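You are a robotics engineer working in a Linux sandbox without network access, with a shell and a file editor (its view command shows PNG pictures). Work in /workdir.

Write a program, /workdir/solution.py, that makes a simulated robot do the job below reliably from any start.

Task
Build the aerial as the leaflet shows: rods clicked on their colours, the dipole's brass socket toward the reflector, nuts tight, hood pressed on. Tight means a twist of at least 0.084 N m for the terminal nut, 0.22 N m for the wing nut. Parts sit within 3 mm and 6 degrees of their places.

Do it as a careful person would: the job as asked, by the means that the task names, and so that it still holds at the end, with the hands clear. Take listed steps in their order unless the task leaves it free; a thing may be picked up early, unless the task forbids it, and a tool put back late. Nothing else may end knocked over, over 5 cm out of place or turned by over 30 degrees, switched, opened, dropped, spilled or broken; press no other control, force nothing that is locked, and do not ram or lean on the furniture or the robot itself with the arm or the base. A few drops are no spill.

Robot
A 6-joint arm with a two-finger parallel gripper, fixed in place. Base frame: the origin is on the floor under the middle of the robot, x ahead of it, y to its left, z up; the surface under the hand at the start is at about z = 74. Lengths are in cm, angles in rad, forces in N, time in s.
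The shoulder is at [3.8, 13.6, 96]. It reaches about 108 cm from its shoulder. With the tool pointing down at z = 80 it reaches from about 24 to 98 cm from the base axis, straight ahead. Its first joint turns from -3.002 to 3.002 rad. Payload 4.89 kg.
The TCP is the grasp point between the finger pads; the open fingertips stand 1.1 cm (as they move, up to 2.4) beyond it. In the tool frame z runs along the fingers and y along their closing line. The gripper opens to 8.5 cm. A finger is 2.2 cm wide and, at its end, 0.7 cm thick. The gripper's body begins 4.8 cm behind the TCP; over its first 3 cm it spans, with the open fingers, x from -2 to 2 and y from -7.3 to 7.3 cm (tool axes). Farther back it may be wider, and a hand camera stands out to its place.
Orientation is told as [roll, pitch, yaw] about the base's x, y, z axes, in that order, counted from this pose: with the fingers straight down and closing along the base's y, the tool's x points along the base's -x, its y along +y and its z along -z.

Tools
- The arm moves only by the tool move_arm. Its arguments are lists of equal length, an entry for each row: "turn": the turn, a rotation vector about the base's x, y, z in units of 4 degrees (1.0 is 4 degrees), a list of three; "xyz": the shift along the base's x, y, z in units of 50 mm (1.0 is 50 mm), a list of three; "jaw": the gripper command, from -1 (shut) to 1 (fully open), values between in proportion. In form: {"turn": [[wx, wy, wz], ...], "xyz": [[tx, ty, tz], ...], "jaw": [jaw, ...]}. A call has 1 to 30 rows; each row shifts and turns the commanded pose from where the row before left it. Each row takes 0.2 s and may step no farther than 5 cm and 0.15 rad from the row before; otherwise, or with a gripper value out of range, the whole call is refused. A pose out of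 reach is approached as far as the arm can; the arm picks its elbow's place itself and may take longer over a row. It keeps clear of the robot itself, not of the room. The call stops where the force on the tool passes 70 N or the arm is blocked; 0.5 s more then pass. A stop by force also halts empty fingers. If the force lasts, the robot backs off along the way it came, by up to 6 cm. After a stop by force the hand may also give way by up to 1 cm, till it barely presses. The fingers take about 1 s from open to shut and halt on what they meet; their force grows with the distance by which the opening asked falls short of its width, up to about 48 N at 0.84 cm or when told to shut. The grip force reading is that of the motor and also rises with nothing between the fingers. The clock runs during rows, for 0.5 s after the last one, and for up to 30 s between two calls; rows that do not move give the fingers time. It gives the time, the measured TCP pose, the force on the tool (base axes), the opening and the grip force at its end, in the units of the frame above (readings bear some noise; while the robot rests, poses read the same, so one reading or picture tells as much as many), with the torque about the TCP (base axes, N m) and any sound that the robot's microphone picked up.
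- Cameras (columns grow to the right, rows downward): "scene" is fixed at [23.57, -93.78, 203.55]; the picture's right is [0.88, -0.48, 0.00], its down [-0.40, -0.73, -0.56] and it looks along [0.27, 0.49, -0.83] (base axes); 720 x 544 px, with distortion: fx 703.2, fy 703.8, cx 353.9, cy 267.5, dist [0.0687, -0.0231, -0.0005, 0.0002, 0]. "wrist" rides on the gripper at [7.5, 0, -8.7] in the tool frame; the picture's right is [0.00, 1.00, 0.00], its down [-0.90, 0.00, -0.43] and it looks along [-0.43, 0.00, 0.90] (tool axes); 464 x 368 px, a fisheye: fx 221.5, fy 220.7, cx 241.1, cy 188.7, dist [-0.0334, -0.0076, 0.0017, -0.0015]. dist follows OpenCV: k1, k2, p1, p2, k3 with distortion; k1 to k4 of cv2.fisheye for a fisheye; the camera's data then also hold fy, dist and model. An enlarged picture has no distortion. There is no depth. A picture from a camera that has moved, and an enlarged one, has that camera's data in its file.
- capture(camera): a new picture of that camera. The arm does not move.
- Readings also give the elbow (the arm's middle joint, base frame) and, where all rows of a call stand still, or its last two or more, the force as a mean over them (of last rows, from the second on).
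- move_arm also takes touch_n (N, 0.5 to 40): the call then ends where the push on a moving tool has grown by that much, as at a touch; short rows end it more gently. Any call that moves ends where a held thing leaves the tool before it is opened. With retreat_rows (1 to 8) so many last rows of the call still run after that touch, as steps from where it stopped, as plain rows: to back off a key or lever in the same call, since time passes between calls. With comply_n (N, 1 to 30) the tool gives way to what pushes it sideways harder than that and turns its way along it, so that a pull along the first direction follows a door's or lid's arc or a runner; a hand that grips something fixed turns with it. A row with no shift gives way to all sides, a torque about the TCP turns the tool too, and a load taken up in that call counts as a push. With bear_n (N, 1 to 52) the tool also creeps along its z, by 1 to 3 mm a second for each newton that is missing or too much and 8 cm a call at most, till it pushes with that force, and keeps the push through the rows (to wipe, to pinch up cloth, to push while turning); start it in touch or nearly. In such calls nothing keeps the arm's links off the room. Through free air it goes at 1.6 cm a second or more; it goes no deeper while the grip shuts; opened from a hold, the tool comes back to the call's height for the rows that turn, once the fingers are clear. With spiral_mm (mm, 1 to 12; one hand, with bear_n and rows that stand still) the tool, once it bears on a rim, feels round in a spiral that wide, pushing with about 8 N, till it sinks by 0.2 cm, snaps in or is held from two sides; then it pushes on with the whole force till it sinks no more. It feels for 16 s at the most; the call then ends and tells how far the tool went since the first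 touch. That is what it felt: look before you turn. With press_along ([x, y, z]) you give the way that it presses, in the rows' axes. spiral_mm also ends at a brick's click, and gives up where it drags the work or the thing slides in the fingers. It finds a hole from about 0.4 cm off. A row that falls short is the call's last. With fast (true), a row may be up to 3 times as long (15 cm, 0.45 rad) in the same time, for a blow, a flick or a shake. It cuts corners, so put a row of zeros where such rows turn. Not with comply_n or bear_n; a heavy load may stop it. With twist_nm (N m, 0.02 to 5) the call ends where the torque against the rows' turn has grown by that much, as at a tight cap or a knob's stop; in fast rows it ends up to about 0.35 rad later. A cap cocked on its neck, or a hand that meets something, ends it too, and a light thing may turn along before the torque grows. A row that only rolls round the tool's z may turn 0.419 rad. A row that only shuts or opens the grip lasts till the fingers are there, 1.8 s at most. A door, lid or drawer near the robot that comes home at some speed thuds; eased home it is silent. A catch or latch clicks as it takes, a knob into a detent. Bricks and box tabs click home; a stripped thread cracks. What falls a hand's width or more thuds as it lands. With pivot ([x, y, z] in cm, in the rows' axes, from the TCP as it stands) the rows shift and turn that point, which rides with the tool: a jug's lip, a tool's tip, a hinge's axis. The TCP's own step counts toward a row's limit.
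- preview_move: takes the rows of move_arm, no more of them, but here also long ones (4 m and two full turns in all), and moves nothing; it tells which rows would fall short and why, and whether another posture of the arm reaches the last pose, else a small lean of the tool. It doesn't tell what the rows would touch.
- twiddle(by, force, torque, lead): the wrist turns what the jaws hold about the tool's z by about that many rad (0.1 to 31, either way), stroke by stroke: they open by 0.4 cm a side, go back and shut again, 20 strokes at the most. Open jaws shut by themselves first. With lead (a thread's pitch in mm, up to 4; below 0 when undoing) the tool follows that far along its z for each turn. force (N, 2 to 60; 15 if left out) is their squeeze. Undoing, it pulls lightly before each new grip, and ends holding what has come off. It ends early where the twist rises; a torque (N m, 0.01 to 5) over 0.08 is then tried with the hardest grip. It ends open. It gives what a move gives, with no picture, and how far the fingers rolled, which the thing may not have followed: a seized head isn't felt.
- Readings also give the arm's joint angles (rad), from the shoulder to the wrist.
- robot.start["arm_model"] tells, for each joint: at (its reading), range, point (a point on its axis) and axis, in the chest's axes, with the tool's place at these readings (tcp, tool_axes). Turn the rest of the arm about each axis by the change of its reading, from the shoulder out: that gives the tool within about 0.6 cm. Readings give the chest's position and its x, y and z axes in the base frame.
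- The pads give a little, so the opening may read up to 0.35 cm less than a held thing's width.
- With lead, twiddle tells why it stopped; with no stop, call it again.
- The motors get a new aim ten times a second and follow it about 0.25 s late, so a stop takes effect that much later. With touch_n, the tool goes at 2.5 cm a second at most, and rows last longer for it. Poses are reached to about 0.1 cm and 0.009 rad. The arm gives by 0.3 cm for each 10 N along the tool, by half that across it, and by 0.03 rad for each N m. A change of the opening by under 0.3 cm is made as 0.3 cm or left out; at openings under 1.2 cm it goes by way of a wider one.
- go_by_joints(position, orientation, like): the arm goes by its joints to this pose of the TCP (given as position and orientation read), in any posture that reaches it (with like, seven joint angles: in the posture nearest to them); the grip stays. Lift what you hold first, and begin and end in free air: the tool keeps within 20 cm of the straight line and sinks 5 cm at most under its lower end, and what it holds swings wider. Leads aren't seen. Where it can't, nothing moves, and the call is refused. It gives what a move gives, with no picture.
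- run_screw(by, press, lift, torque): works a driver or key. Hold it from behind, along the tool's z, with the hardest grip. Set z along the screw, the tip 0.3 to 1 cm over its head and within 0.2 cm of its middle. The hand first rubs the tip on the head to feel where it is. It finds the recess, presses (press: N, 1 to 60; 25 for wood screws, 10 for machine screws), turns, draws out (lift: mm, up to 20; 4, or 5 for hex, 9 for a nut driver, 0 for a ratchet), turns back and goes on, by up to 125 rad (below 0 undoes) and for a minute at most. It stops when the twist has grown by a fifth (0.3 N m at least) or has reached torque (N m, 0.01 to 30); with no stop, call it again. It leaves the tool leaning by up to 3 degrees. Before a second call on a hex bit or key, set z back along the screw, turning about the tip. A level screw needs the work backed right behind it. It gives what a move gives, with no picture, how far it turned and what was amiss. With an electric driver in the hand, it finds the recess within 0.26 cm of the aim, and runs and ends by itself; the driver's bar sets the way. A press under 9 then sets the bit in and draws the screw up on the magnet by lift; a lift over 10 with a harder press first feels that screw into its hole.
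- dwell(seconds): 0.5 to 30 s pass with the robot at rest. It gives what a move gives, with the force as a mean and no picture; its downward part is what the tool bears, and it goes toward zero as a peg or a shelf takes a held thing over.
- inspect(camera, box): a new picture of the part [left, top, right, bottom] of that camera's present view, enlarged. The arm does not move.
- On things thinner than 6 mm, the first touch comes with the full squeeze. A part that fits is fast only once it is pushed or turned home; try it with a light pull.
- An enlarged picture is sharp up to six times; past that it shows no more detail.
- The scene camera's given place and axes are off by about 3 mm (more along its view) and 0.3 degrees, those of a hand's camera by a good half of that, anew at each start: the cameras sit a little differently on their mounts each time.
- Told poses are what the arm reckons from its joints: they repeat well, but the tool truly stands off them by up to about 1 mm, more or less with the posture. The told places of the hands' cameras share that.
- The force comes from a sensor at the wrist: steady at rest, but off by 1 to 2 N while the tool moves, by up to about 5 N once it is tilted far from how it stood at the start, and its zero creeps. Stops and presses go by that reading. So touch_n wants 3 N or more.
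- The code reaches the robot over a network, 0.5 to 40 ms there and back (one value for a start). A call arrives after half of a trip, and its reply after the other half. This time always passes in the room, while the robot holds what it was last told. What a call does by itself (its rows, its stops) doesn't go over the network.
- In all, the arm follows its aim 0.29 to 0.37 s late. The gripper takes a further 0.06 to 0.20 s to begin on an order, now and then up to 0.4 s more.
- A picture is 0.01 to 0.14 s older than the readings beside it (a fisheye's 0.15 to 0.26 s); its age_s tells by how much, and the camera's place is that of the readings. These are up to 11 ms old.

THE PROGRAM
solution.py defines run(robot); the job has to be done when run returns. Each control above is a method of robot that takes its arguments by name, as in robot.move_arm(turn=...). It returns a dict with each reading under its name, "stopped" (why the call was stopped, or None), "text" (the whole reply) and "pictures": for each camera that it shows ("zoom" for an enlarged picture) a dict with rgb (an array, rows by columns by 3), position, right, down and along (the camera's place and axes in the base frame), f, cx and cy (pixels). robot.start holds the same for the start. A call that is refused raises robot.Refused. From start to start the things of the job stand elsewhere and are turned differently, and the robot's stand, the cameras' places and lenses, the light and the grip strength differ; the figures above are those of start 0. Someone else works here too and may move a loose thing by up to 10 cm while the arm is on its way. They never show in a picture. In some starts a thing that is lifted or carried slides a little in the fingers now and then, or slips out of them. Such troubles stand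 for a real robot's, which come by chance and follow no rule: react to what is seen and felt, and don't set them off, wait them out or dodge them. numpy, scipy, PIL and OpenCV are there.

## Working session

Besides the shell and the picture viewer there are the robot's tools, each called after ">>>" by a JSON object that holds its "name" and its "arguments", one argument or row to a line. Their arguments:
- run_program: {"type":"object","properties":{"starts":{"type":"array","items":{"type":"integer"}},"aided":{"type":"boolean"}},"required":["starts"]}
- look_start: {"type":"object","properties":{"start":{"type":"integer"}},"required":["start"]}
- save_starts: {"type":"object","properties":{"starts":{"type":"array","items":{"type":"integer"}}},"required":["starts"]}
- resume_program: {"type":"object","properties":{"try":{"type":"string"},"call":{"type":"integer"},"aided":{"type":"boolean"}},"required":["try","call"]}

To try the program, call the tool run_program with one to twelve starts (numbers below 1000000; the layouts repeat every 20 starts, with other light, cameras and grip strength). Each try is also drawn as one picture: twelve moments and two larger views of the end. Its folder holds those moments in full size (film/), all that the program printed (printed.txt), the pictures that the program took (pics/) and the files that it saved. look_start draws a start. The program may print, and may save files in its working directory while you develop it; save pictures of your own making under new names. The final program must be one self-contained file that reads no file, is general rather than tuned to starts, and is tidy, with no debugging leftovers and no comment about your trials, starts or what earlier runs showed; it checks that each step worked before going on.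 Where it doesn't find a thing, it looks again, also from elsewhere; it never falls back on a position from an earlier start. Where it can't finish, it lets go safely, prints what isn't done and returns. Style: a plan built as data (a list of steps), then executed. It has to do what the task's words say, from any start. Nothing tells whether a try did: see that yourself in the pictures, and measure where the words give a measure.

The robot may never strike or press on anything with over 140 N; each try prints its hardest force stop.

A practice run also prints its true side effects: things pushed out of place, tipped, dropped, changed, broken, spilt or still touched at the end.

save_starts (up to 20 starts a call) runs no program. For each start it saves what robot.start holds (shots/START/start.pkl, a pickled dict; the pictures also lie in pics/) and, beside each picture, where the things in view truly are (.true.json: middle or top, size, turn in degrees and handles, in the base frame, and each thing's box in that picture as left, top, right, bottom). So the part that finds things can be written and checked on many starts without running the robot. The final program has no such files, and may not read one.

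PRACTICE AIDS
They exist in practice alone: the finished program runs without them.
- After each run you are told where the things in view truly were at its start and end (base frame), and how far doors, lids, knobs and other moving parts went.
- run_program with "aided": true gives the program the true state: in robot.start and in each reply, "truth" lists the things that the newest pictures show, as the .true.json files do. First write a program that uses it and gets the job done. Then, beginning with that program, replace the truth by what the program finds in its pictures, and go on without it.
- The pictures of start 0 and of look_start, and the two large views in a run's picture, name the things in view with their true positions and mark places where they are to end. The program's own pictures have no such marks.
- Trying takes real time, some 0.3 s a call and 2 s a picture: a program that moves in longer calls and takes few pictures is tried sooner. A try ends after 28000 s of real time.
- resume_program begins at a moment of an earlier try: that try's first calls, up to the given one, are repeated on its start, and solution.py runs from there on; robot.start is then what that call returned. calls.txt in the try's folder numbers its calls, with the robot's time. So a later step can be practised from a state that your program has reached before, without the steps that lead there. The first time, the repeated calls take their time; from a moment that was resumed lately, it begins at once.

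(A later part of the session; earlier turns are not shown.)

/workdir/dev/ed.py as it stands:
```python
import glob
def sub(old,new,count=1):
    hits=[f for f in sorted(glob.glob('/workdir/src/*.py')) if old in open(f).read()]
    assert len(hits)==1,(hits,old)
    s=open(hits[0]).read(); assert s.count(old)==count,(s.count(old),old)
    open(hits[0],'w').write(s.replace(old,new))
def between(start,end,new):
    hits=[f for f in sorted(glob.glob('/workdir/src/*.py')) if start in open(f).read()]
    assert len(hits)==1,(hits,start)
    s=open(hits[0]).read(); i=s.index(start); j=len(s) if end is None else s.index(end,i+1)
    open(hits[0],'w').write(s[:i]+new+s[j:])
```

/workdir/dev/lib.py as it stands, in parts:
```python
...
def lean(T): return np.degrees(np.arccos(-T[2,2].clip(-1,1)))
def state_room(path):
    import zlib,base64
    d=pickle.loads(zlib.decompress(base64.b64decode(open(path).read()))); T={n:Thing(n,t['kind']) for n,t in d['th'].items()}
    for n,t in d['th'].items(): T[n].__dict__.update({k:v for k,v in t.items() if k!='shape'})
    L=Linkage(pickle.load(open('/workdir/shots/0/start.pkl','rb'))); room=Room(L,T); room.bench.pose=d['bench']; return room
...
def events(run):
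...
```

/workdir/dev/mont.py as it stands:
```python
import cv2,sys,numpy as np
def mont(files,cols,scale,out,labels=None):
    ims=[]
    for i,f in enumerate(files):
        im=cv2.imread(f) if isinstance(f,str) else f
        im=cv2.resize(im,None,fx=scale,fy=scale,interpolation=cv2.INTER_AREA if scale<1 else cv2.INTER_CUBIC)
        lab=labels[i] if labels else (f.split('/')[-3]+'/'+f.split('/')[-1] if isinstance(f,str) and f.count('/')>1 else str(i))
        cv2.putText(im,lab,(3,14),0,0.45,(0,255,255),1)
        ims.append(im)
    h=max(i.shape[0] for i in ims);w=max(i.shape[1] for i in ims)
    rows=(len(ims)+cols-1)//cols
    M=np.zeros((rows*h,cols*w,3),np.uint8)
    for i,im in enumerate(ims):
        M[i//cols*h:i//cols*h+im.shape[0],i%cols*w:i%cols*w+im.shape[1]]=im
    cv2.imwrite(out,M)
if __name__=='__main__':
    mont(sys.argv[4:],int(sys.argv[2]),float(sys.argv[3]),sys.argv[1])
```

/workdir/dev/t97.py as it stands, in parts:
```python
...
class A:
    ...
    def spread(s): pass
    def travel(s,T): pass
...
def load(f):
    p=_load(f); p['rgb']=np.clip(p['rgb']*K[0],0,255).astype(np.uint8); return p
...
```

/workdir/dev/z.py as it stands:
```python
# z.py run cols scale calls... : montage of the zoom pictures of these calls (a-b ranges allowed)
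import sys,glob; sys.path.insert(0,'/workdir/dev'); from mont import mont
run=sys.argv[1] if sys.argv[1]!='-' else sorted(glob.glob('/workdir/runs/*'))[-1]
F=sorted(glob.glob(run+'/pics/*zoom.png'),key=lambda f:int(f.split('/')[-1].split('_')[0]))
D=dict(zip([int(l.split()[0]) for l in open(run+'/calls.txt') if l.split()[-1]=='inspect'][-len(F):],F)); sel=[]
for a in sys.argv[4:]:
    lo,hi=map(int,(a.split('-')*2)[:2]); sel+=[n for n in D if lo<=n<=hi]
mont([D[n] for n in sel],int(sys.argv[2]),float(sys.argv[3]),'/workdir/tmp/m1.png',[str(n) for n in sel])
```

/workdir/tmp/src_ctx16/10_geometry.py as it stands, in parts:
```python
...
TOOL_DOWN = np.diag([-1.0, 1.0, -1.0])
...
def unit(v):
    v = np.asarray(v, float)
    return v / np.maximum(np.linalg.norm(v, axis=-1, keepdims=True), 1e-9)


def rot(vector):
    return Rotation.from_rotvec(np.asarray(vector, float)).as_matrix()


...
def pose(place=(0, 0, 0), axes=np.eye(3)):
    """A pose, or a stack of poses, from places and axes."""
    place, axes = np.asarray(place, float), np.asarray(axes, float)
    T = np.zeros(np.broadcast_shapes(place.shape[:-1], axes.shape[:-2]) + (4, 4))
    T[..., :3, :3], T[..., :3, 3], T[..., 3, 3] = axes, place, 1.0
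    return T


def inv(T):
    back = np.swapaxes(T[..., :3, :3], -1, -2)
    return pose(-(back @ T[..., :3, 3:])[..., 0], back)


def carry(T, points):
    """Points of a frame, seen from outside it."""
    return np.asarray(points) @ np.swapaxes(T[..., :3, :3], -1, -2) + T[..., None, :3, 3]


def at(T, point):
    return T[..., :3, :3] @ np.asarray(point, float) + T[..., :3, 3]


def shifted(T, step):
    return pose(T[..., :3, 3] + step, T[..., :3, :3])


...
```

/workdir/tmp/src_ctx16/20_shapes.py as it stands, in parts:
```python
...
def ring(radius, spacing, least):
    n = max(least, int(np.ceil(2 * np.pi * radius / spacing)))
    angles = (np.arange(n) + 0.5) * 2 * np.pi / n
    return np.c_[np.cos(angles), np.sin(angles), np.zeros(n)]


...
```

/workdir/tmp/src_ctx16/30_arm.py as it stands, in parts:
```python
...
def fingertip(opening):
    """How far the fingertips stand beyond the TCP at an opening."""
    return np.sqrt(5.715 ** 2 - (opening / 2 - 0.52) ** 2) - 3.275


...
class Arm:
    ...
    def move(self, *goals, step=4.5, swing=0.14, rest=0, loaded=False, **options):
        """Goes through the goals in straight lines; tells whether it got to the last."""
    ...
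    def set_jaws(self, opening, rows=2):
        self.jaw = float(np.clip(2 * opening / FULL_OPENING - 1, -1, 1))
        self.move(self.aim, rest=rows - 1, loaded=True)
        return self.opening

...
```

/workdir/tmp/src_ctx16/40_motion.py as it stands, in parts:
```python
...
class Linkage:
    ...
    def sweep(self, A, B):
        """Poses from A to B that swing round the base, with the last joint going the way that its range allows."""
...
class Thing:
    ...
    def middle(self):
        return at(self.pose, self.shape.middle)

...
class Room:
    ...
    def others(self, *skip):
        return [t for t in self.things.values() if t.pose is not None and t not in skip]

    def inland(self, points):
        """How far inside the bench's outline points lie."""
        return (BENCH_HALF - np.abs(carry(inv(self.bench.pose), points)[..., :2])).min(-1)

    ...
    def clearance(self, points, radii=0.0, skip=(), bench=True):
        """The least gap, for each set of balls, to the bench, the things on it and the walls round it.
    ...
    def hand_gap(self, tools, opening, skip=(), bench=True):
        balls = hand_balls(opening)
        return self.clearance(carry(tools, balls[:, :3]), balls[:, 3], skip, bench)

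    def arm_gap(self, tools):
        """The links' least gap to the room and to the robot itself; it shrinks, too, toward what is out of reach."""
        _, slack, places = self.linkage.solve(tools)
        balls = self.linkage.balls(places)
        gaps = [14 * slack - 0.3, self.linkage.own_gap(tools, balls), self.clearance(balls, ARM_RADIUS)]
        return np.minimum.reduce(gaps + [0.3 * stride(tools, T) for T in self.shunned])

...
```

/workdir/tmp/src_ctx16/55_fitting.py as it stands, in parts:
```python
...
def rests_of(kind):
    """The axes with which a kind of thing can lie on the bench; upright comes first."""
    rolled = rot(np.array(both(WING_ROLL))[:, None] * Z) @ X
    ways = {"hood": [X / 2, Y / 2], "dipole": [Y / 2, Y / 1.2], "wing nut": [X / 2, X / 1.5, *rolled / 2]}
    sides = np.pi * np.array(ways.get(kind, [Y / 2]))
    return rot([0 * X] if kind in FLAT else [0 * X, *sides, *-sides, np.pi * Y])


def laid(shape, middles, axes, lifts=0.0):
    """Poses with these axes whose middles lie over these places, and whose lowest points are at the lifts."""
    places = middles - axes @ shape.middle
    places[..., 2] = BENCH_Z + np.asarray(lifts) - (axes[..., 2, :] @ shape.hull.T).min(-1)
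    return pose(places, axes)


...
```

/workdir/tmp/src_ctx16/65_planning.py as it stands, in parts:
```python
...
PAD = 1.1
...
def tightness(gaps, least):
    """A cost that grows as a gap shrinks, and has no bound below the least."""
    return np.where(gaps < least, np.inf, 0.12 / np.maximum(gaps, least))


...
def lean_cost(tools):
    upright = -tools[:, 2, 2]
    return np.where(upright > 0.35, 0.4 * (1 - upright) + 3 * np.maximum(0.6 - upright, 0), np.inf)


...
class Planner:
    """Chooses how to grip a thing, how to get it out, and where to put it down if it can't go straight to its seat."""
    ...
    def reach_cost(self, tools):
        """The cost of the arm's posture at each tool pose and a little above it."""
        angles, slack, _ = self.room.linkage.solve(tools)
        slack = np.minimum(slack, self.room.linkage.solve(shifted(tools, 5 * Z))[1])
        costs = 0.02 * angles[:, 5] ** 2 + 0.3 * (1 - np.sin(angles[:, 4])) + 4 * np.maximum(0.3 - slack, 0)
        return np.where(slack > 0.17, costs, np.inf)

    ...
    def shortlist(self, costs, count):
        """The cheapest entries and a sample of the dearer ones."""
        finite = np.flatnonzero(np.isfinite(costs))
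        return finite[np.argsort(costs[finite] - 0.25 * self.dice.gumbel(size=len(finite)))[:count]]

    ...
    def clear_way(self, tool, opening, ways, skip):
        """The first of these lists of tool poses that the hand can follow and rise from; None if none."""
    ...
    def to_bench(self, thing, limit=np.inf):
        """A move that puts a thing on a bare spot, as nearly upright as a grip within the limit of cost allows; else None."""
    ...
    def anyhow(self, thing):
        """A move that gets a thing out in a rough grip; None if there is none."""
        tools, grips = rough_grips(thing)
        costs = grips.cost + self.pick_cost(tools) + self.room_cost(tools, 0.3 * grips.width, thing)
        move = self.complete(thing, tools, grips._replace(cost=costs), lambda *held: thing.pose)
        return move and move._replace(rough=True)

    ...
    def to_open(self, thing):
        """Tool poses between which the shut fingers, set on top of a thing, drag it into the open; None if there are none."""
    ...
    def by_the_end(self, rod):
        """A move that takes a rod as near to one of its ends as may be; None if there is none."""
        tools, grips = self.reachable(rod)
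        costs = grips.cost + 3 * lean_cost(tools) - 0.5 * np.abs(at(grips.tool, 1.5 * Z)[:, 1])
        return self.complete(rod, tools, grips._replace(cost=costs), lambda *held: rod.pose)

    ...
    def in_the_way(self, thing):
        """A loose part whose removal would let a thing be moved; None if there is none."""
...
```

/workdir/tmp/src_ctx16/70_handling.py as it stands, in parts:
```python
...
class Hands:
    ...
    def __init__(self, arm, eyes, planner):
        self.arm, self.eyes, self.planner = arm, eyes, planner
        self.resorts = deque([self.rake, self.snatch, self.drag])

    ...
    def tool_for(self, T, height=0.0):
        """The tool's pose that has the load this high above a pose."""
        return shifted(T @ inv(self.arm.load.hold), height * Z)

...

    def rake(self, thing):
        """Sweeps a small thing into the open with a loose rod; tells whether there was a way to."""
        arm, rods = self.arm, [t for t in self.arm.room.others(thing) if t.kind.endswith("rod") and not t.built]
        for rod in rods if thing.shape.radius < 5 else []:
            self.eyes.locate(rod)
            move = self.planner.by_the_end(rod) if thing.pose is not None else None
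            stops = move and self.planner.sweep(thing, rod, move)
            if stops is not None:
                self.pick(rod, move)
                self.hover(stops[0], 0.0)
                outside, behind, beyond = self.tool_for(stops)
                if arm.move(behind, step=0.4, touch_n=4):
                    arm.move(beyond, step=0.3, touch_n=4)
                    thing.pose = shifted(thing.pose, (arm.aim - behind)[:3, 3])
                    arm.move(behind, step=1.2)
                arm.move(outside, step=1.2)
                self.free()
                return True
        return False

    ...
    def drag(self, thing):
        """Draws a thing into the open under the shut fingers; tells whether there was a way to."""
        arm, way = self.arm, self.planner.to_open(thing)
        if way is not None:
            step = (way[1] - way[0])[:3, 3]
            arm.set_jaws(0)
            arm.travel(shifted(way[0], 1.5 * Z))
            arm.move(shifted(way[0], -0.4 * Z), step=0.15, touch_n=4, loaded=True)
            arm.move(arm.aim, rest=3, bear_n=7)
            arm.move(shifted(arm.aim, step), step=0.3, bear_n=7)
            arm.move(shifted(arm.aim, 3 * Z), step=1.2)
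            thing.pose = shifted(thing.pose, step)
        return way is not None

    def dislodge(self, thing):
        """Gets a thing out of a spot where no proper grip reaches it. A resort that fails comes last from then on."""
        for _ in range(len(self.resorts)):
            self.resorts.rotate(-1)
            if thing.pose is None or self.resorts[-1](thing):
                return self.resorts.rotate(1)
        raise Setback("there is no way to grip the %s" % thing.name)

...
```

```bash
cd /workdir && cp -r src tmp/src_ctx17; sed -n 313,420p src/65_planning.py; sed -n 76,135p src/65_planning.py; grep -n "first nut" runs/097_start205/log.txt | cut -c1-160 | head -24; sed -n '/ 601 SETBACK/,/ 736 SETBACK/p' runs/097_start205/log.txt | cut -c1-150
```

```text
    def spot_for(self, load, tool, width):
        """A bare spot for what the hand holds, with the landing that is nearest to how it hangs; None if there is none."""
        load.thing.pose = tool @ load.hold
        landing = np.argmax(landings_of(load.thing.kind)[:, 2] @ load.thing.pose[2, :3])
        return self.best_spot(*self.spots(load.thing, landing), load, width, tool)

    def spots(self, thing, landing):
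        """Poses on the bench for a landing, and their costs: cheap is what is roomy, near by, new and handy for the next grip."""
        room, base, shape = self.room, self.room.linkage.base, thing.shape
        places = carry(room.bench.pose, [(x, y, 0) for x in spread(BENCH_HALF[0], 3) for y in spread(BENCH_HALF[1], 3)])
        radii = np.linalg.norm((places - base)[:, :2], axis=1)
        places = places[(radii > 34) & (radii < 90) & (room.inland(places) > 7)]
        axes = rot(spread(np.pi, np.pi / 6)[:, None] * Z) @ landings_of(thing.kind)[landing]
        poses = laid(shape, np.repeat(places, len(axes), 0), np.tile(axes, (len(places), 1, 1)))
        marks = carry(poses, shape.middle + np.linspace(-1, 1, 9)[:, None] * shape.high[1] * Y).reshape(-1, 3)
        free = np.min([t.distance(marks, 12) for t in room.others(thing)] + [room.off_site(marks), room.inland(marks)], 0)
        free = free.reshape(-1, 9).min(-1) - np.linalg.norm((shape.high - shape.low)[::2]) / 2
        middles = at(poses, shape.middle)
        costs = 20 * tightness(free, 0.7) + 0.012 * np.linalg.norm(middles - thing.middle(), axis=1)
        costs += np.square((np.linalg.norm((middles - base)[:, :2], axis=1) - 56) / 35)
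        for earlier in [twins(thing.kind, T) for which, T in self.dead_ends if which is thing]:
            costs += 4 * (stride(poses, earlier[:, None]).min(0) < 16)
        some = self.shortlist(costs, 700)
        poses, costs = poses[some], costs[some]
        onward = [cost + self.reach_cost(poses @ tool) + 6 * self.room_cost(poses @ tool, np.full(len(some), width), thing)
                  for tool, width, cost in righting_grips(thing.kind, landing) if len(some)]
        return poses, costs + (np.minimum(np.min(onward, 0), 9) if onward else 0)

    def best_spot(self, poses, costs, load, width, start):
        tools = poses @ inv(load.hold)
        costs = costs + self.reach_cost(tools)
        some = self.shortlist(costs, 150)
        if not len(some):
            return None
        costs = costs[some] + 6 * self.room_cost(tools[some], np.full(len(some), width), load.thing)
        for i in some[np.argsort(costs)[:min(np.isfinite(costs).sum(), 4)]]:
            if self.room.route(start, shifted(tools[i], 2 * Z), width, load) is not None:
                return poses[i]
        return None

    def to_open(self, thing):
        """Tool poses between which the shut fingers, set on top of a thing, drag it into the open; None if there are none."""
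        room, skip = self.room, (thing,)
        skin = carry(thing.pose, thing.shape.skin[:, :3])
        top = skin[skin[:, 2] > skin[:, 2].max() - 0.05].mean(0)
        starts = pose(top + fingertip(0) * Z, rot(spread(np.pi, np.pi / 6)[:, None] * Z) @ TOOL_DOWN)
        steps, outline = 3 * ring(1, 9, 24), carry(thing.pose, thing.shape.outline)
        gaps = room.clearance(outline + np.linspace(0, steps, 7)[..., None, :], 0.0, skip, bench=False)
        gains = np.where((gaps.min(0) > gaps[0] - 0.1) & (room.inland(top + steps) > 5), gaps[-1] - gaps[0], 0)
        for step in steps[np.argsort(-gains)[:np.sum(gains > 0.5)]]:
            paths = shifted(starts, np.linspace(0 * step, step, 4)[:, None])
            costs = self.reach_cost(starts) + tightness(room.hand_gap(paths, 0, skip).min(0), 0.15) + tightness(room.arm_gap(starts), 1.2)
            if np.isfinite(costs.min()):
                return paths[[0, -1], costs.argmin()]
        return None

    def by_the_end(self, rod):
        """A move that takes a rod as near to one of its ends as may be; None if there is none."""
        tools, grips = self.reachable(rod)
        costs = grips.cost + 3 * lean_cost(tools) - 0.5 * np.abs(at(grips.tool, 1.5 * Z)[:, 1])
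        return self.complete(rod, tools, grips._replace(cost=costs), lambda *held: rod.pose)

    def sweep(self, thing, rod, move):
        """Three poses of a rod taken by a move, in which its far end slips behind a thing and sweeps it into the open; or None."""
        room, shape, skip, load, width = self.room, rod.shape, (thing, rod), Load(rod, move.hold), move.width
        along = load.hold[:3, 1] * np.sign(load.hold[:3, 1] @ load.hold[:3, 3])
        across = unit(np.cross(Z, along))
        tip = pose(at(load.hold, 1.2 * Z) + shape.high[1] * along, np.c_[across, along, np.cross(across, along)])
        outline = carry(thing.pose, thing.shape.outline)
        foot = np.r_[thing.middle()[:2], outline[:, 2].min()]
        ranges = np.array([both(np.pi), (0, 0.3), both(0.5), (3, 12), (0.3, 2.5), (0.55, 1.2)])
        yaw, pitch, roll, length, overlap, height = self.dice.uniform(*ranges.T, (SWEEPS, 6)).T[..., None]
        axes = rot(yaw * Z) @ rot(-pitch * X)
        ways = axes[..., 0] * self.dice.choice(both(1), (SWEEPS, 1))
        behind = foot + ways * ((ways @ (outline - foot).T).min(-1, keepdims=True) - 0.7)
        tools = pose(behind + overlap * axes[..., 1] + height * Z, axes @ rot(roll * Y)) @ inv(tip)
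        above = foot + length * ways + BOOM_TOP * Z
        free = np.min([t.distance(above, 6) for t in room.others(*skip)] + [room.inland(above) - 8], 0)

        def roomy(path):
            return (room.clearance(carry(path @ load.hold, shape.outline), 0.0, skip).min() > 0.15
                    and np.minimum(room.hand_gap(path, width, skip), room.arm_gap(path)).min() > 0.4)

        for i in self.shortlist(np.where(free > 1, (height - 0.8 * overlap + 0.1 * length)[:, 0] - free, np.inf), SWEEPS):
            gaps = room.clearance(outline + np.linspace(0, length[i], 13)[:, None] * ways[i], 0.0, skip, bench=False)
            stops = shifted(tools[i], [length[i] * ways[i], 0 * Z, -9 * axes[i, :, 1]])
            if (gaps.min() > min(gaps[0], 0) - 0.1 and roomy(stops) and roomy(self.along(stops[0], stops[1:], 8))
                    and room.route(move.way_out[-1], shifted(stops[-1], Z), width, load) is not None):
                return stops[::-1] @ load.hold
        return None

    def in_the_way(self, thing):
        """A loose part whose removal would let a thing be moved; None if there is none."""
        near = [t for t in self.room.others(thing) if not t.built and t.kind not in FLAT]
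        outline = carry(thing.pose, thing.shape.outline)
        near = sorted((t for t in near if t.distance(outline, 9).min() < 8), key=lambda t: t.distance(outline, 9).min())[:3]
        for group in [[t] for t in near] + [near] * (len(near) > 1):
            rest = copy.copy(self.room)
            rest.things = {name: t for name, t in self.room.things.items() if t not in group}
            if Planner(rest).to_bench(thing) is not None:
                return group[0]
        return None
def grips_of(kind):
    """All grips on a kind of thing, with the tool's pose in the thing's frame."""
    return Grips(*map(np.concatenate, zip(*(pinch_grips(SHAPES[kind], pinch) for pinch in pinches_of(kind)))))


def rough_grips(thing):
    """Tool poses that shut on a small thing or an end of it from any side, leaving it to turn as it will; and these grips."""
    body = carry(thing.pose, thing.shape.outline) - thing.middle()
    choices = itertools.product(spread(np.pi, np.pi / 12), spread(1.25, 0.12), spread(thing.shape.radius, 0.25), (0.2, 0.45))
    yaw, lean, side, lift = np.array(list(choices)).T
    axes = rot(yaw[:, None] * Z) @ TOOL_DOWN @ rot(lean[:, None] * Y)
    depths = (body[:, 2].min() + lift + PAD * np.abs(axes[:, 2, 0]) - side * axes[:, 2, 0]) / axes[:, 2, 2]
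    x, y, z = np.moveaxis(body @ axes, -1, 0)
    inside = np.minimum(PAD - np.abs(x - side[:, None]), np.minimum(depths[:, None] - z, z + 3 - depths[:, None]))
    low, high = y.min(1, where=inside > -0.2, initial=9), y.max(1, where=inside > -0.2, initial=-9)
    widths = np.ceil(4 * (high - low)) / 4
    tools = pose(thing.middle(), axes) @ pose(np.c_[side, (high + low) / 2, depths - fingertip(1.0)])
    costs = 0.7 * np.abs(side) + 0.1 * widths + 0.4 * np.maximum(-depths, 0) + 4 * tightness(inside.max(1) - 0.3, 0.1) + lean_cost(tools)
    keep = np.isfinite(costs)
    keep[keep] = headroom(tools[keep], widths[keep]) > 0
    return tools[keep], Grips(inv(thing.pose) @ tools[keep], widths[keep], costs[keep])


def twins(kind, T):
    """The poses in which a thing is the same as in T."""
    count = {"nut": 12, "dipole": 1}.get(kind, 2)
    return T @ pose(axes=rot(np.arange(count)[:, None] * 2 * np.pi / count * Z))


def spare(width):
    """The opening with which the fingers go round a thing of this width."""
    return min(width + SPARE, FULL_OPENING)


def tightness(gaps, least):
    """A cost that grows as a gap shrinks, and has no bound below the least."""
    return np.where(gaps < least, np.inf, 0.12 / np.maximum(gaps, least))


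def by_width(widths, function):
    """Gathers function(which, width) over the sets of grips that have the same width."""
    result = np.zeros(len(widths))
    for width in np.unique(widths):
        result[widths == width] = function(widths == width, width)
    return result


def headroom(tools, widths):
    """How far hands stay above the bench, open or shut."""
    def lowest_ball(which, width):
        balls = np.concatenate([hand_balls(width), hand_balls(spare(width))])
        balls = balls[ConvexHull(balls[:, :3] * (1 + 0.05 * balls[:, 3:])).vertices]
        return (tools[which, 2, :3] @ balls[:, :3].T - balls[:, 3]).min(-1) + tools[which, 2, 3] - BENCH_Z
    return by_width(widths, lowest_ball)


def lean_cost(tools):
    upright = -tools[:, 2, 2]
    return np.where(upright > 0.35, 0.4 * (1 - upright) + 3 * np.maximum(0.6 - upright, 0), np.inf)

3:  69 study first nut True [55.6 -2.5 74.6] tilt 90 lift 0.00 
98: 527 study first nut True [55.6 -2.5 74.6] tilt 89 lift 0.00 
99: 527 pick first nut w1.32 lean 49/40 hold [-0.29 0.00 2.48] out [-0.0 0.0 3.0] to [55.9 -1.0 74.0] tilt 0
101: 533 DROPPING first nut near [54 -3 81] lean 41
102: 535 SETBACK the first nut slipped out of the fingers op [1.28, 1.28, 0.35, 0.35]
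104: 571 study first nut True [50.7 -6.3 74.6] tilt 89 lift 0.00 
105: 571 pick first nut w1.32 lean 39/50 hold [-0.10 0.00 2.50] out [-0.0 -0.0 3.0] to [55.9 -1.0 74.0] tilt 0
107: 580   in_hand first nut near [0.04 -0.00 0.00][-0.0 -0.0 0.0] 0.72 far [0.05 0.00 0.05][-0.0 3.5 0.0] 0.92 
109: 593 study first nut True [55.9 -1.1 74.9] tilt 0 lift 0.00 
110: 593 pick first nut w1.32 lean 0/0 hold [0.00 0.00 2.39] out [0.0 -0.0 3.0] to [69.2 30.1 82.2] tilt 0
113: 601 SETBACK the first nut slipped out of the fingers op [1.21, 1.21, 0.33, 0.33]
115: 637 study first nut True [62.3 40.4 75.5] tilt 125 lift 0.45 
121: 682 SETBACK there is no way to grip the first nut op [None, 8.47, None, None]
122: 691 study first nut True [62.0 40.4 75.4] tilt 95 lift 0.67 
128: 736 SETBACK there is no way to grip the first nut op [None, 8.47, None, None]
129: 745 study first nut True [62.1 40.5 75.4] tilt 90 lift 0.74 
135: 790 SETBACK there is no way to grip the first nut op [None, 8.47, None, None]
136: 799 study first nut True [62.1 40.5 75.4] tilt 90 lift 0.77 
142: 844 SETBACK there is no way to grip the first nut op [None, 8.47, None, None]
143: 853 study first nut True [62.0 40.5 75.4] tilt 89 lift 0.79 
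149: 898 SETBACK there is no way to grip the first nut op [None, 8.47, None, None]
150: 907 study first nut True [62.1 40.5 75.4] tilt 90 lift 0.77 
156: 952 SETBACK there is no way to grip the first nut op [None, 8.47, None, None]
157: 961 study first nut True [62.0 40.4 75.4] tilt 94 lift 0.69 
 601 SETBACK the first nut slipped out of the fingers op [1.21, 1.21, 0.33, 0.33]
 628 identify missing []
 637 study first nut True [62.3 40.4 75.5] tilt 125 lift 0.45 
 646 study red rod True [52.9 26.0 75.5] tilt 0 lift 0.00 
 655 study orange rod True [53.3 51.2 75.0] tilt 89 lift 0.00 
 664 study yellow rod True [86.4 19.8 75.0] tilt 89 lift 0.00 
 673 study green rod True [78.8 53.9 75.0] tilt 89 lift 0.00 
 682 study blue rod True [68.6 67.9 75.0] tilt 89 lift 0.00 
 682 SETBACK there is no way to grip the first nut op [None, 8.47, None, None]
 691 study first nut True [62.0 40.4 75.4] tilt 95 lift 0.67 
 700 study red rod True [52.9 26.0 75.5] tilt 0 lift 0.00 
 709 study orange rod True [53.3 51.2 75.0] tilt 89 lift 0.00 
 718 study yellow rod True [86.4 19.8 75.0] tilt 89 lift 0.00 
 727 study green rod True [78.8 53.9 75.0] tilt 89 lift 0.00 
 736 study blue rod True [68.6 67.9 75.0] tilt 89 lift 0.01 
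 736 SETBACK there is no way to grip the first nut op [None, 8.47, None, None]
```

```bash
cd /workdir && timeout 100 python3 dev/z.py runs/097_start205 3 0.9 640-655
```

```text
(no output)
```

```bash
cd /workdir && timeout 100 python3 dev/z.py runs/097_start205 3 0.9 737-746
```

```text
(no output)
```

View /workdir/tmp/m1.png

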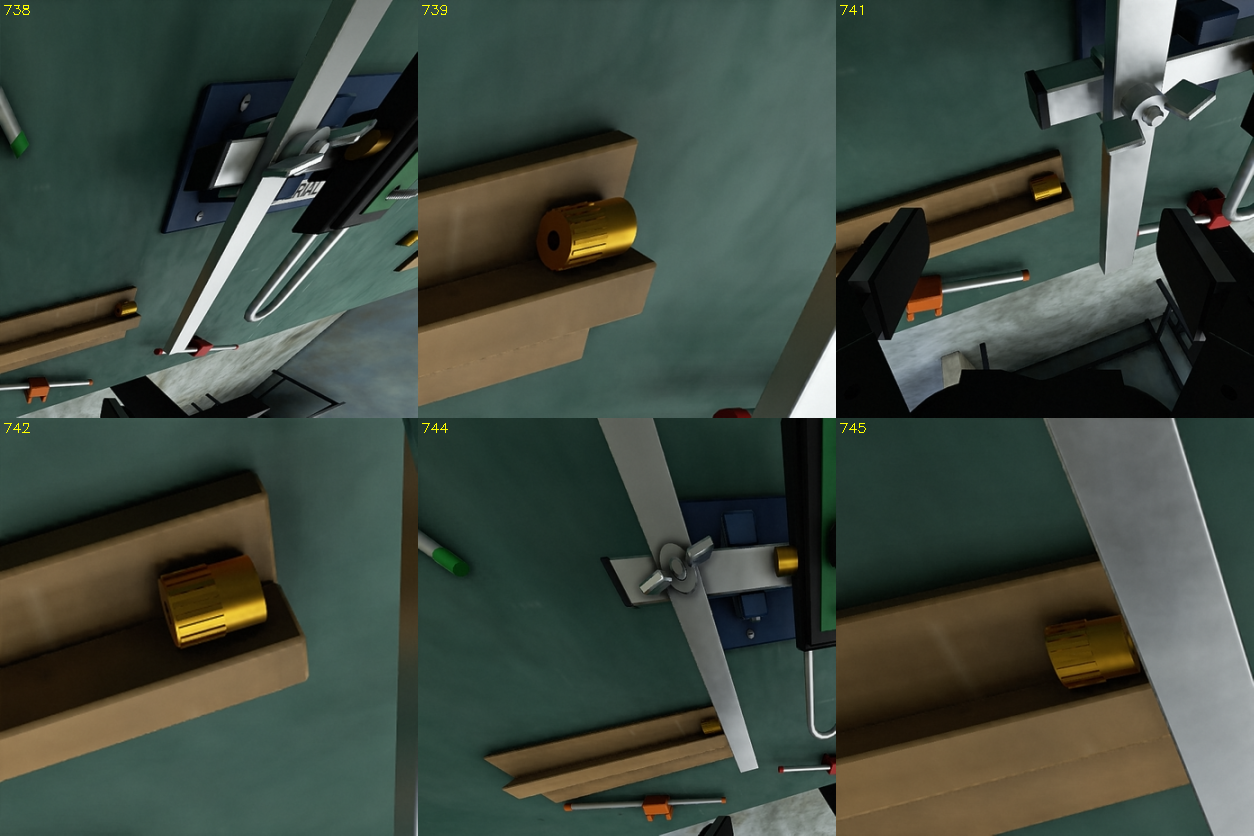

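```bash
cd /workdir && sed -n 96,112p src/40_motion.py; sed -n 136,153p src/40_motion.py; sed -n 186,243p src/40_motion.py; sed -n 1,45p src/65_planning.py
```

```text
CAMERA = (8.2, 0, -10.15)
MAST = (-8.0, -19.0)


def hand_balls(opening):
    """Rows of place and radius, in the tool's frame, of points and balls that cover the hand."""
    tip, y = fingertip(opening), opening / 2
    knee = np.array([5.5 + 0.13 * y, -6.3 - 0.55 * y])
    side = [(x, y + dy, tip - dz, 0) for x in np.linspace(-1.1, 1.1, 5) for dy in (0, 0.7) for dz in (0, 0.5, 1, 1.6, 2.3, 3, 3.8)]
    side += [(x, y + 0.9, tip - dz, 0.4) for x in both(0.4) for dz in (1.05, 1.8, 2.6, 3.4)]
    side += [(x, y + dy, tip - dz, 0.75) for x in both(0.7) for dy, dz in ((0.8, 4.5), (1.7, 4.7), (2.5, 5.1))]
    side += [(x, *p, 0.85) for x in both(0.6) for p in np.linspace((y + 2.5, tip - 5.1), knee, 5)[1:]]
    side += [(x, *p, 0.8) for x in both(1.2) for p in np.linspace((y + 0.8, tip - 4.5), (1.3, -7.7), 5)[1:]]
    side += [(0, 2.3, -8.3, 2.0), (0, 1.2, -6.8, 2.0), (-4.2, 1.2, -9.2, 1.35), (-4.2, 1.2, -11.2, 1.35)]
    middle = [(0, 0, z, 4.2) for z in (-13.5, -17, -20.5)] + [(*(2.9 * n[:2]), -10.8, 1.0) for n in ring(1, 9, 12)]
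    middle += [(*CAMERA, 2.15), (5.3, 0, -11.4, 1.0)]
    return np.concatenate([side, np.array(side) * [1, -1, 1, 1], middle])
    def middle(self):
        return at(self.pose, self.shape.middle)

    def distance(self, points, within, T=None):
        """Distances of points from the thing, cut off at within."""
        local = carry(inv(self.pose if T is None else T), points)
        within = np.broadcast_to(np.asarray(within, float), len(local))
        near = np.flatnonzero(np.maximum.reduce([*np.maximum(self.shape.low - local, local - self.shape.high).T]) < within)
        result = within.copy()
        for first in range(0, len(near), 4000):
            some = near[first:first + 4000]
            result[some] = np.minimum(self.shape.distances(local[some]).min(0), within[some])
        return result


Load = namedtuple("Load", "thing hold")


    def seat_of(self, part):
        return self.things["jig"].pose @ pose(SEATS[part.name])

    def off_site(self, points):
        """How far points lie outside the part of the bench that the finished aerial covers."""
        x, y, _ = np.moveaxis(carry(inv(self.things["jig"].pose), points), -1, 0)
        return np.maximum(np.abs(x - 10) - 21, np.abs(y) - (10.5 - 0.13 * x))

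    def clearance(self, points, radii=0.0, skip=(), bench=True):
        """The least gap, for each set of balls, to the bench, the things on it and the walls round it.

        The leaflet gets a berth that widens toward its top, where hand and arm pass at speed.
        """
        flat = points.reshape(-1, 3)
        radii = np.broadcast_to(radii, points.shape[:-1]).ravel()
        gaps = np.minimum(flat[:, 2] - BENCH_Z - radii, self.FAR) if bench else np.full(len(flat), self.FAR)
        reach = radii.max() + 2 * self.FAR
        low, high = np.array([(column.min() - reach, column.max() + reach) for column in flat.T]).T
        for thing in self.others(*skip):
            corners = carry(thing.pose, thing.shape.hull)
            if (corners.min(0) < high).all() and (corners.max(0) > low).all():
                berth = radii + np.clip(0.12 * (flat[:, 2] - BENCH_Z - 2), 0, 2.5) if thing.kind == "leaflet" else radii
                gaps = np.minimum(gaps, thing.distance(flat, berth + self.FAR) - berth)
        along, back, _ = carry(inv(self.bench.pose), flat).T
        gaps = np.minimum(gaps, np.minimum(BENCH_HALF[0] + 5 - np.abs(along), BENCH_HALF[1] - back) - radii)
        return gaps.reshape(points.shape[:-1]).min(-1)

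    def hand_gap(self, tools, opening, skip=(), bench=True):
        balls = hand_balls(opening)
        return self.clearance(carry(tools, balls[:, :3]), balls[:, 3], skip, bench)

    def arm_gap(self, tools):
        """The links' least gap to the room and to the robot itself; it shrinks, too, toward what is out of reach."""
        _, slack, places = self.linkage.solve(tools)
        balls = self.linkage.balls(places)
        gaps = [14 * slack - 0.3, self.linkage.own_gap(tools, balls), self.clearance(balls, ARM_RADIUS)]
        return np.minimum.reduce(gaps + [0.3 * stride(tools, T) for T in self.shunned])

    def gap(self, tools, opening, load=None):
        """The least gap of arm, hand and load at each tool pose."""
        skip = (load.thing,) if load else ()
        gaps = np.minimum(self.arm_gap(tools), self.hand_gap(tools, opening, skip))
        if load:
            gaps = np.minimum(gaps, self.clearance(carry(tools @ load.hold, load.thing.shape.outline), 0.0, skip))
        return gaps

    def passable(self, path, opening, load, margin):
        """Whether a path keeps the margin; near its ends it may be as tight as they are."""
        fine = np.concatenate([path[:1]] + [line(a, b, 1.2, 0.1) for a, b in zip(path, path[1:])])
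        slack = self.linkage.solve(fine)[1]
        if slack.min() < min(slack[0] - 0.01, 0.08):
            return False
        gaps = self.gap(fine, opening, load)
        level = shifted(fine, -fine[:, 2:3, 3] * Z)
        run = np.r_[0, np.cumsum(stride(level[1:], level[:-1]))]
        first, last = np.minimum(gaps[[0, -1]] - 0.15, 0.25)
        return bool((gaps >= np.minimum(margin, np.minimum(first + 0.3 * run, last + 0.3 * (run[-1] - run))))[1:].all())

# ---------------------------------------------------------------- grips and moves

Pinch = namedtuple("Pinch", "frame half cost skew", defaults=[0.0])
Grips = namedtuple("Grips", "tool width cost")
Move = namedtuple("Move", "hold width way_in way_out target rough", defaults=[False])

PAD = 1.1
SPARE = 1.0
DROP = 0.15
LEAST_TIPS = {"nut": 0.72}
SWEEPS = 6000


def flat_pinch(axis, xs, ys, zs, cost=0.0):
    """A block of a thing that the pads may squeeze along an axis."""
    spans, axes = np.array([xs, ys, zs], float), rot(swing_onto(Y, axis))
    return [Pinch(pose(spans.mean(1), axes), np.abs((spans[:, 1] - spans[:, 0]) / 2 @ axes), cost)]


def tube_pinches(x, z, ys, ways, cost):
    """Ways to squeeze a tube that runs along y, on either side of the thing's middle."""
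    return [Pinch(pose((x, s * np.mean(ys), z), rot(angle * Y) @ rot(np.pi / 2 * Z)), np.array([np.ptp(ys) / 2, 0.3, 0.05]), cost)
            for s in both(1) for angle in np.arange(ways) * np.pi / ways]


def pinches_of(kind):
    if kind.endswith("rod"):
        return (flat_pinch(X, both(1.0), both(1.1), (0.1, 1.65)) + flat_pinch(Y, both(0.85), both(1.26), (-1.05, 1.65))
                + flat_pinch(Z, both(0.85), both(1.1), (-1.2, 1.8), 0.3) + tube_pinches(0, 1.2, (1.5, 6.2), 2, 0.8))
    return {
        "reflector": flat_pinch(X, both(0.9), both(11.8), (0.05, 0.75)) + flat_pinch(Z, both(0.85), both(11.8), (0, 0.8), 0.3)
        + flat_pinch(Y, both(0.8), both(1.26), (-1.1, -0.1), 0.3),
        "wing nut": flat_pinch(Y, both(0.2), both(0.69), (0.05, 0.75)) + flat_pinch(X, both(1.85), both(0.18), (1.2, 1.3), 0.3)
        + [flat_pinch(Z, both(0.05), both(0.15), (0, 1.66), 0.5)[0]._replace(skew=0.7)],
        "dipole": flat_pinch(X, both(2.1), both(3.5), (0.1, 1.45)) + flat_pinch(Y, both(1.9), both(3.7), (0.1, 1.45), 0.4)
        + [p for ys in ((-9, -4), (4, 9)) for p in flat_pinch(X, both(1.8), ys, (0.85, 0.95), 0.3)]
        + [p for x in both(1.5) for p in tube_pinches(x, 0.9, (4, 9), 6, 0.8)],
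        "balun": flat_pinch(X, both(0.9), both(0.45), (0.3, 1.1)) + flat_pinch(Y, both(0.7), both(0.65), (0.3, 1.1))
        + flat_pinch(X, both(1.2), both(2.8), (0, 0.16), 1.0) + flat_pinch(Y, both(1.1), both(2.9), (0, 0.16), 1.0),
        "nut": flat_pinch(Y, both(0.15), both(0.66), (0.05, 1.65)) + flat_pinch(Z, both(0.45), both(0.45), (0, 1.7), 0.6),
        "hood": flat_pinch(X, both(2.1), both(3.6), (0.9, 2.8)) + flat_pinch(Y, both(2.0), both(3.7), (0.9, 2.8), 0.3)
        + flat_pinch(Z, both(2.0), both(3.6), (0, 2.9), 0.8),
    }[kind]
```

```bash
cd /workdir && cat > dev/t98.py <<'E'
# Monte Carlo: a fallen nut in random places of recorded rooms; which resort reaches it.  t98.py seed count
exec(open('/workdir/dev/lib.py').read())
np.set_printoptions(precision=1,suppress=True,linewidth=200)
dice=np.random.default_rng(int(sys.argv[1]))
states=sorted(f for p in('091','092','082','081','080') for f in glob.glob('runs/%s_*/state_06.txt'%p))
def fallen(room,t):
    jig=room.things['jig']
    while True:
        p=at(jig.pose,(dice.normal(0,14),dice.normal(0,11),0))
        if room.inland(p)<3: continue
        axes=rot(dice.uniform(-np.pi,np.pi)*Z)@rests_of(t.kind)[1]
        def rest(p):
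            for lift in (0,.62,.82):
                T=laid(t.shape,p.copy(),axes,lift)
                if room.clearance(carry(T,t.shape.outline),0.0,(t,),bench=False)>-.03 and (lift==0 or room.clearance(at(T,t.shape.middle)[None]-.66*Z,0.,(t,),bench=False)<.06): return T,lift
        r=rest(p)
        if r is None: continue
        way=np.cross(axes[:,2],Z)*dice.choice([-1,1])
        for _ in range(int(dice.exponential(8)/.2)):
            n=rest(p+.2*way)
            if n is None or n[1]>r[1]: break
            p,r=p+.2*way,n
        if room.inland(p)>2: return r
if __name__=='__main__':
  out=[]
  for k in range(int(sys.argv[2])):
    f=dice.choice(states); room=state_room(f); t=room.things['first nut']; t.pose,lift=fallen(room,t); P=Planner(room); t0=time.time(); how='NONE'
    if P.to_bench(t) is not None: how='grip'
    elif P.in_the_way(t) is not None: how='hindrance'
    elif P.anyhow(t) is not None: how='snatch'
    elif P.to_open(t) is not None: how='drag'
    else:
        for rod in [x for x in room.others(t) if x.kind.endswith('rod')]:
            m=P.by_the_end(rod)
            if m and P.sweep(t,rod,m) is not None: how='rake'; break
    print(how,f[5:18],carry(inv(room.things['jig'].pose),t.middle()),'lift',lift,'%.0fs'%(time.time()-t0),flush=True)
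    out.append((how,f,t.pose)); pickle.dump(out,open('tmp/mc%s.pkl'%sys.argv[1],'wb'))
E
(timeout 560 python3 dev/t98.py 1 300 > tmp/o1.txt 2>&1 & timeout 560 python3 dev/t98.py 2 300 > tmp/o2.txt 2>&1; wait); cat tmp/o1.txt tmp/o2.txt | awk '{print $1}' | sort | uniq -c; cat tmp/o1.txt tmp/o2.txt | grep -E "NONE|rake|Error|drag" | head -70
```

```text
      5 NONE
      1 drag
    192 grip
      8 hindrance
     32 rake
     36 snatch
rake 082_start1041 [[-6.7  3.5  1.2]] lift 0.62 14s
rake 091_start1064 [[-0.  -4.5  0.6]] lift 0 10s
rake 091_start1063 [[-2.5 -3.4  1.3]] lift 0.62 11s
rake 082_start1041 [[-0.5 -3.3  1.2]] lift 0.62 11s
rake 091_start1061 [[-5.3  3.5  1.3]] lift 0.62 14s
rake 092_start1067 [[-0.9  1.1  1.3]] lift 0.62 11s
rake 091_start1061 [[-6.5 -2.4  1.2]] lift 0.62 10s
rake 091_start1064 [[-0.  -2.6  1.2]] lift 0.62 14s
rake 082_start1038 [[-5.6  4.6  0.6]] lift 0 8s
rake 092_start1069 [[-4.4 -4.5  0.6]] lift 0 8s
rake 082_start1037 [[-1.1 -4.5  0.6]] lift 0 13s
rake 091_start1059 [[-3.3 -4.5  0.6]] lift 0 8s
rake 091_start1060 [[3.  4.3 0.6]] lift 0 6s
drag 082_start1041 [[-4.5  4.5  0.6]] lift 0 8s
rake 091_start1059 [[-3.8 -3.3  1.3]] lift 0.62 8s
rake 091_start1060 [[ 1.3 -0.2  1.3]] lift 0.62 8s
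rake 091_start1063 [[-3.4  3.6  1.2]] lift 0.62 9s
rake 092_start1067 [[-3.  -4.3  0.6]] lift 0 6s
rake 082_start1041 [[ 3.  -4.2  0.6]] lift 0 9s
rake 082_start1041 [[ 1.2 -1.3  1.2]] lift 0.62 9s
NONE 091_start1064 [[18.4  0.5  1.2]] lift 0.62 49s
rake 091_start1063 [[-4.8 -5.8  0.6]] lift 0 9s
rake 091_start1061 [[-4.9  2.6  1.3]] lift 0.62 13s
NONE 091_start1062 [[18.6  0.   1.3]] lift 0.62 38s
rake 082_start1037 [[-0.1  0.7  1.2]] lift 0.62 11s
rake 082_start1041 [[-5.1 -5.2  0.6]] lift 0 11s
rake 082_start1041 [[-4.1  4.5  0.6]] lift 0 9s
NONE 091_start1063 [[-4.5  2.7  1.2]] lift 0.62 41s
rake 082_start1039 [[-2.5 -3.2  1.3]] lift 0.62 9s
rake 091_start1060 [[2.  1.3 1.3]] lift 0.62 9s
NONE 091_start1062 [[-4.4  4.6  0.6]] lift 0 27s
rake 092_start1068 [[-2.5 -4.3  0.6]] lift 0 7s
rake 082_start1040 [[-7.4  0.1  1.2]] lift 0.62 7s
rake 091_start1060 [[-2.3 -5.8  0.6]] lift 0 7s
rake 091_start1063 [[-2.4  0.5  1.2]] lift 0.62 22s
rake 082_start1040 [[-6.5  4.6  0.6]] lift 0 11s
NONE 091_start1062 [[-3.2  1.8  1.2]] lift 0.62 30s
rake 082_start1038 [[-2.3  3.5  1.2]] lift 0.62 8s
```

```bash
cd /workdir && cat > tmp/e1.py <<'E'
exec(open('/workdir/dev/ed.py').read())
between('    def to_open(self, thing):','    def by_the_end','''    def escapes(self, thing):
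        """Level steps that would bring a thing more into the open, the best first."""
        steps, outline = 3 * ring(1, 9, 24), carry(thing.pose, thing.shape.outline)
        gaps = self.room.clearance(outline + np.linspace(0, steps, 7)[..., None, :], 0.0, (thing,), bench=False)
        gains = np.where((gaps.min(0) > gaps[0] - 0.1) & (self.room.inland(thing.middle() + steps) > 5), gaps[-1] - gaps[0], 0)
        return steps[np.argsort(-gains)[:np.sum(gains > 0.5)]]

    def slide_cost(self, thing, starts, step):
        """The cost of taking the shut fingers through a step from these tool poses."""
        gaps = self.room.hand_gap(shifted(starts, np.linspace(0 * step, step, 5)[:, None]), 0, (thing,)).min(0)
        return self.reach_cost(starts) + tightness(gaps, 0.15) + tightness(self.room.arm_gap(starts), 1.2)

    def from_above(self, thing):
        """Tool poses between which the shut fingers, set on top of a thing, drag it into the open; None if there are none."""
        skin = carry(thing.pose, thing.shape.skin[:, :3])
        top = skin[skin[:, 2] > skin[:, 2].max() - 0.05].mean(0)
        starts = pose(top + fingertip(0) * Z, rot(spread(np.pi, np.pi / 6)[:, None] * Z) @ TOOL_DOWN)
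        for step in self.escapes(thing):
            costs = self.slide_cost(thing, starts, step)
            if np.isfinite(costs.min()):
                return shifted(starts[costs.argmin()], [0 * step, step])
        return None

    def from_behind(self, thing, count=800):
        """Three tool poses in which the shut fingers slip behind a thing and push it into the open; None if there are none."""
        body = carry(thing.pose, thing.shape.outline) - thing.middle()
        for step in self.escapes(thing):
            frame = np.c_[unit(step), np.cross(Z, unit(step)), Z]
            yaw, pitch, roll, side, height = self.dice.uniform((-np.pi, -1, -0.7, -0.7, 0.3), (np.pi, 0.2, 0.7, 0.7, 0.6), (count, 5)).T
            axes = rot(np.c_[roll, pitch, 0 * yaw]) @ rot(yaw[:, None] * Z) @ TOOL_DOWN
            reach = np.abs(axes) @ (PAD, 0.7, 0)
            tips = np.c_[(body @ frame[:, 0]).min() - 0.4 - reach[:, 0], side, body[:, 2].min() + height + reach[:, 2]]
            starts = pose(thing.middle(), frame) @ pose(tips, axes) @ pose(-fingertip(0) * Z)
            costs = self.slide_cost(thing, starts, step) + lean_cost(starts) + np.abs(side)
            for start in starts[self.shortlist(costs, 10)]:
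                way = self.clear_way(start, 0, [[start @ pose(-length * Z)] for length in (3.5, 7, 12)], ())
                if way is not None:
                    return way[0], start, shifted(start, step)
        return None

''')
sub('''                outside, behind, beyond = self.tool_for(stops)
                if arm.move(behind, step=0.4, touch_n=4):
                    arm.move(beyond, step=0.3, touch_n=4)
                    thing.pose = shifted(thing.pose, (arm.aim - behind)[:3, 3])
                    arm.move(behind, step=1.2)
                arm.move(outside, step=1.2)
''','''                self.push(thing, *self.tool_for(stops))
''')
sub('''    def rake(self, thing):
        """Sweeps a small thing into the open with a loose rod; tells whether there was a way to."""
        arm, rods = self.arm, [t for t''','''    def push(self, thing, outside, behind, beyond):
        """Pushes a thing along gently, going through three tool poses and back."""
        arm = self.arm
        if arm.move(behind, step=0.4, touch_n=4):
            arm.move(beyond, step=0.3, touch_n=4)
            thing.pose = shifted(thing.pose, (arm.aim - behind)[:3, 3])
            arm.move(behind, step=1.2)
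        arm.move(outside, step=1.2)

    def rake(self, thing):
        """Sweeps a small thing into the open with a loose rod; tells whether there was a way to."""
        rods = [t for t''')
sub("arm, way = self.arm, self.planner.to_open(thing)","arm, way = self.arm, self.planner.from_above(thing)")
sub('''    def dislodge(self, thing):''','''    def shove(self, thing):
        """Pushes a thing into the open with the shut fingers; tells whether there was a way to."""
        stops = self.planner.from_behind(thing)
        if stops is not None:
            self.arm.set_jaws(0, 5)
            self.arm.travel(stops[0])
            self.push(thing, *stops)
        return stops is not None

    def dislodge(self, thing):''')
sub("deque([self.rake, self.snatch, self.drag])","deque([self.rake, self.snatch, self.drag, self.shove])")
E
python3 tmp/e1.py; sed -i 's/P.to_open(t)/P.from_above(t)/' dev/t98.py; cat > dev/t99.py <<'E'
exec(open('/workdir/dev/lib.py').read())
np.set_printoptions(precision=1,suppress=True,linewidth=200)
e=[e for e in events('runs/097_start205') if e['what']=='study' and e['name']=='first nut' and e['n']>730][0]
room=state_room('runs/097_start205/state_06.txt')
for n,t in room.things.items(): t.pose=e['after'][n]
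cases=[('205',room,room.things['first nut'].pose)]+[(how,state_room(f),T) for s in '12' for how,f,T in pickle.load(open('tmp/mc%s.pkl'%s,'rb')) if how in('NONE','rake','drag')]
for how,room,T in cases:
    t=room.things['first nut']; t.pose=T; P=Planner(room); t0=time.time(); r=P.from_behind(t)
    print(how,carry(inv(room.things['jig'].pose),t.middle()),len(P.escapes(t)),None if r is None else ('step',(r[2]-r[1])[:3,3]@room.things['jig'].pose[:3,:3],'lean %d'%lean(r[1])),'%.0fs'%(time.time()-t0),flush=True)
E
timeout 500 python3 dev/t99.py
```

```text
205 [[-10.4  -9.2   1.3]] 4 None 2s
rake [[-6.7  3.5  1.2]] 13 None 15s
rake [[-0.  -4.5  0.6]] 10 None 16s
rake [[-2.5 -3.4  1.3]] 8 None 13s
rake [[-0.5 -3.3  1.2]] 8 None 11s
rake [[-5.3  3.5  1.3]] 8 None 11s
rake [[-0.9  1.1  1.3]] 0 None 0s
rake [[-6.5 -2.4  1.2]] 11 None 12s
rake [[-0.  -2.6  1.2]] 6 None 7s
rake [[-5.6  4.6  0.6]] 11 None 13s
rake [[-4.4 -4.5  0.6]] 10 None 11s
rake [[-1.1 -4.5  0.6]] 10 None 14s
rake [[-3.3 -4.5  0.6]] 10 None 11s
rake [[3.  4.3 0.6]] 10 ('step', array([-2.4,  1.8,  0. ]), 'lean 35') 7s
drag [[-4.5  4.5  0.6]] 10 None 14s
rake [[-3.8 -3.3  1.3]] 6 None 8s
rake [[ 1.3 -0.2  1.3]] 0 None 0s
rake [[-3.4  3.6  1.2]] 8 None 11s
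rake [[-3.  -4.3  0.6]] 10 None 15s
rake [[ 3.  -4.2  0.6]] 10 ('step', array([-2.4, -1.8, -0. ]), 'lean 39') 12s
rake [[ 1.2 -1.3  1.2]] 0 None 0s
NONE [[18.4  0.5  1.2]] 0 None 0s
rake [[-4.8 -5.8  0.6]] 10 None 13s
rake [[-4.9  2.6  1.3]] 6 None 10s
NONE [[18.6  0.   1.3]] 0 None 0s
rake [[-0.1  0.7  1.2]] 0 None 0s
rake [[-5.1 -5.2  0.6]] 10 None 14s
rake [[-4.1  4.5  0.6]] 10 None 14s
NONE [[-4.5  2.7  1.2]] 8 None 10s
rake [[-2.5 -3.2  1.3]] 8 None 9s
rake [[2.  1.3 1.3]] 0 None 0s
NONE [[-4.4  4.6  0.6]] 10 None 12s
rake [[-2.5 -4.3  0.6]] 10 None 13s
rake [[-7.4  0.1  1.2]] 8 None 10s
rake [[-2.3 -5.8  0.6]] 10 None 14s
rake [[-2.4  0.5  1.2]] 0 None 0s
rake [[-6.5  4.6  0.6]] 11 None 12s
NONE [[-3.2  1.8  1.2]] 0 None 0s
rake [[-2.3  3.5  1.2]] 10 None 15s
```

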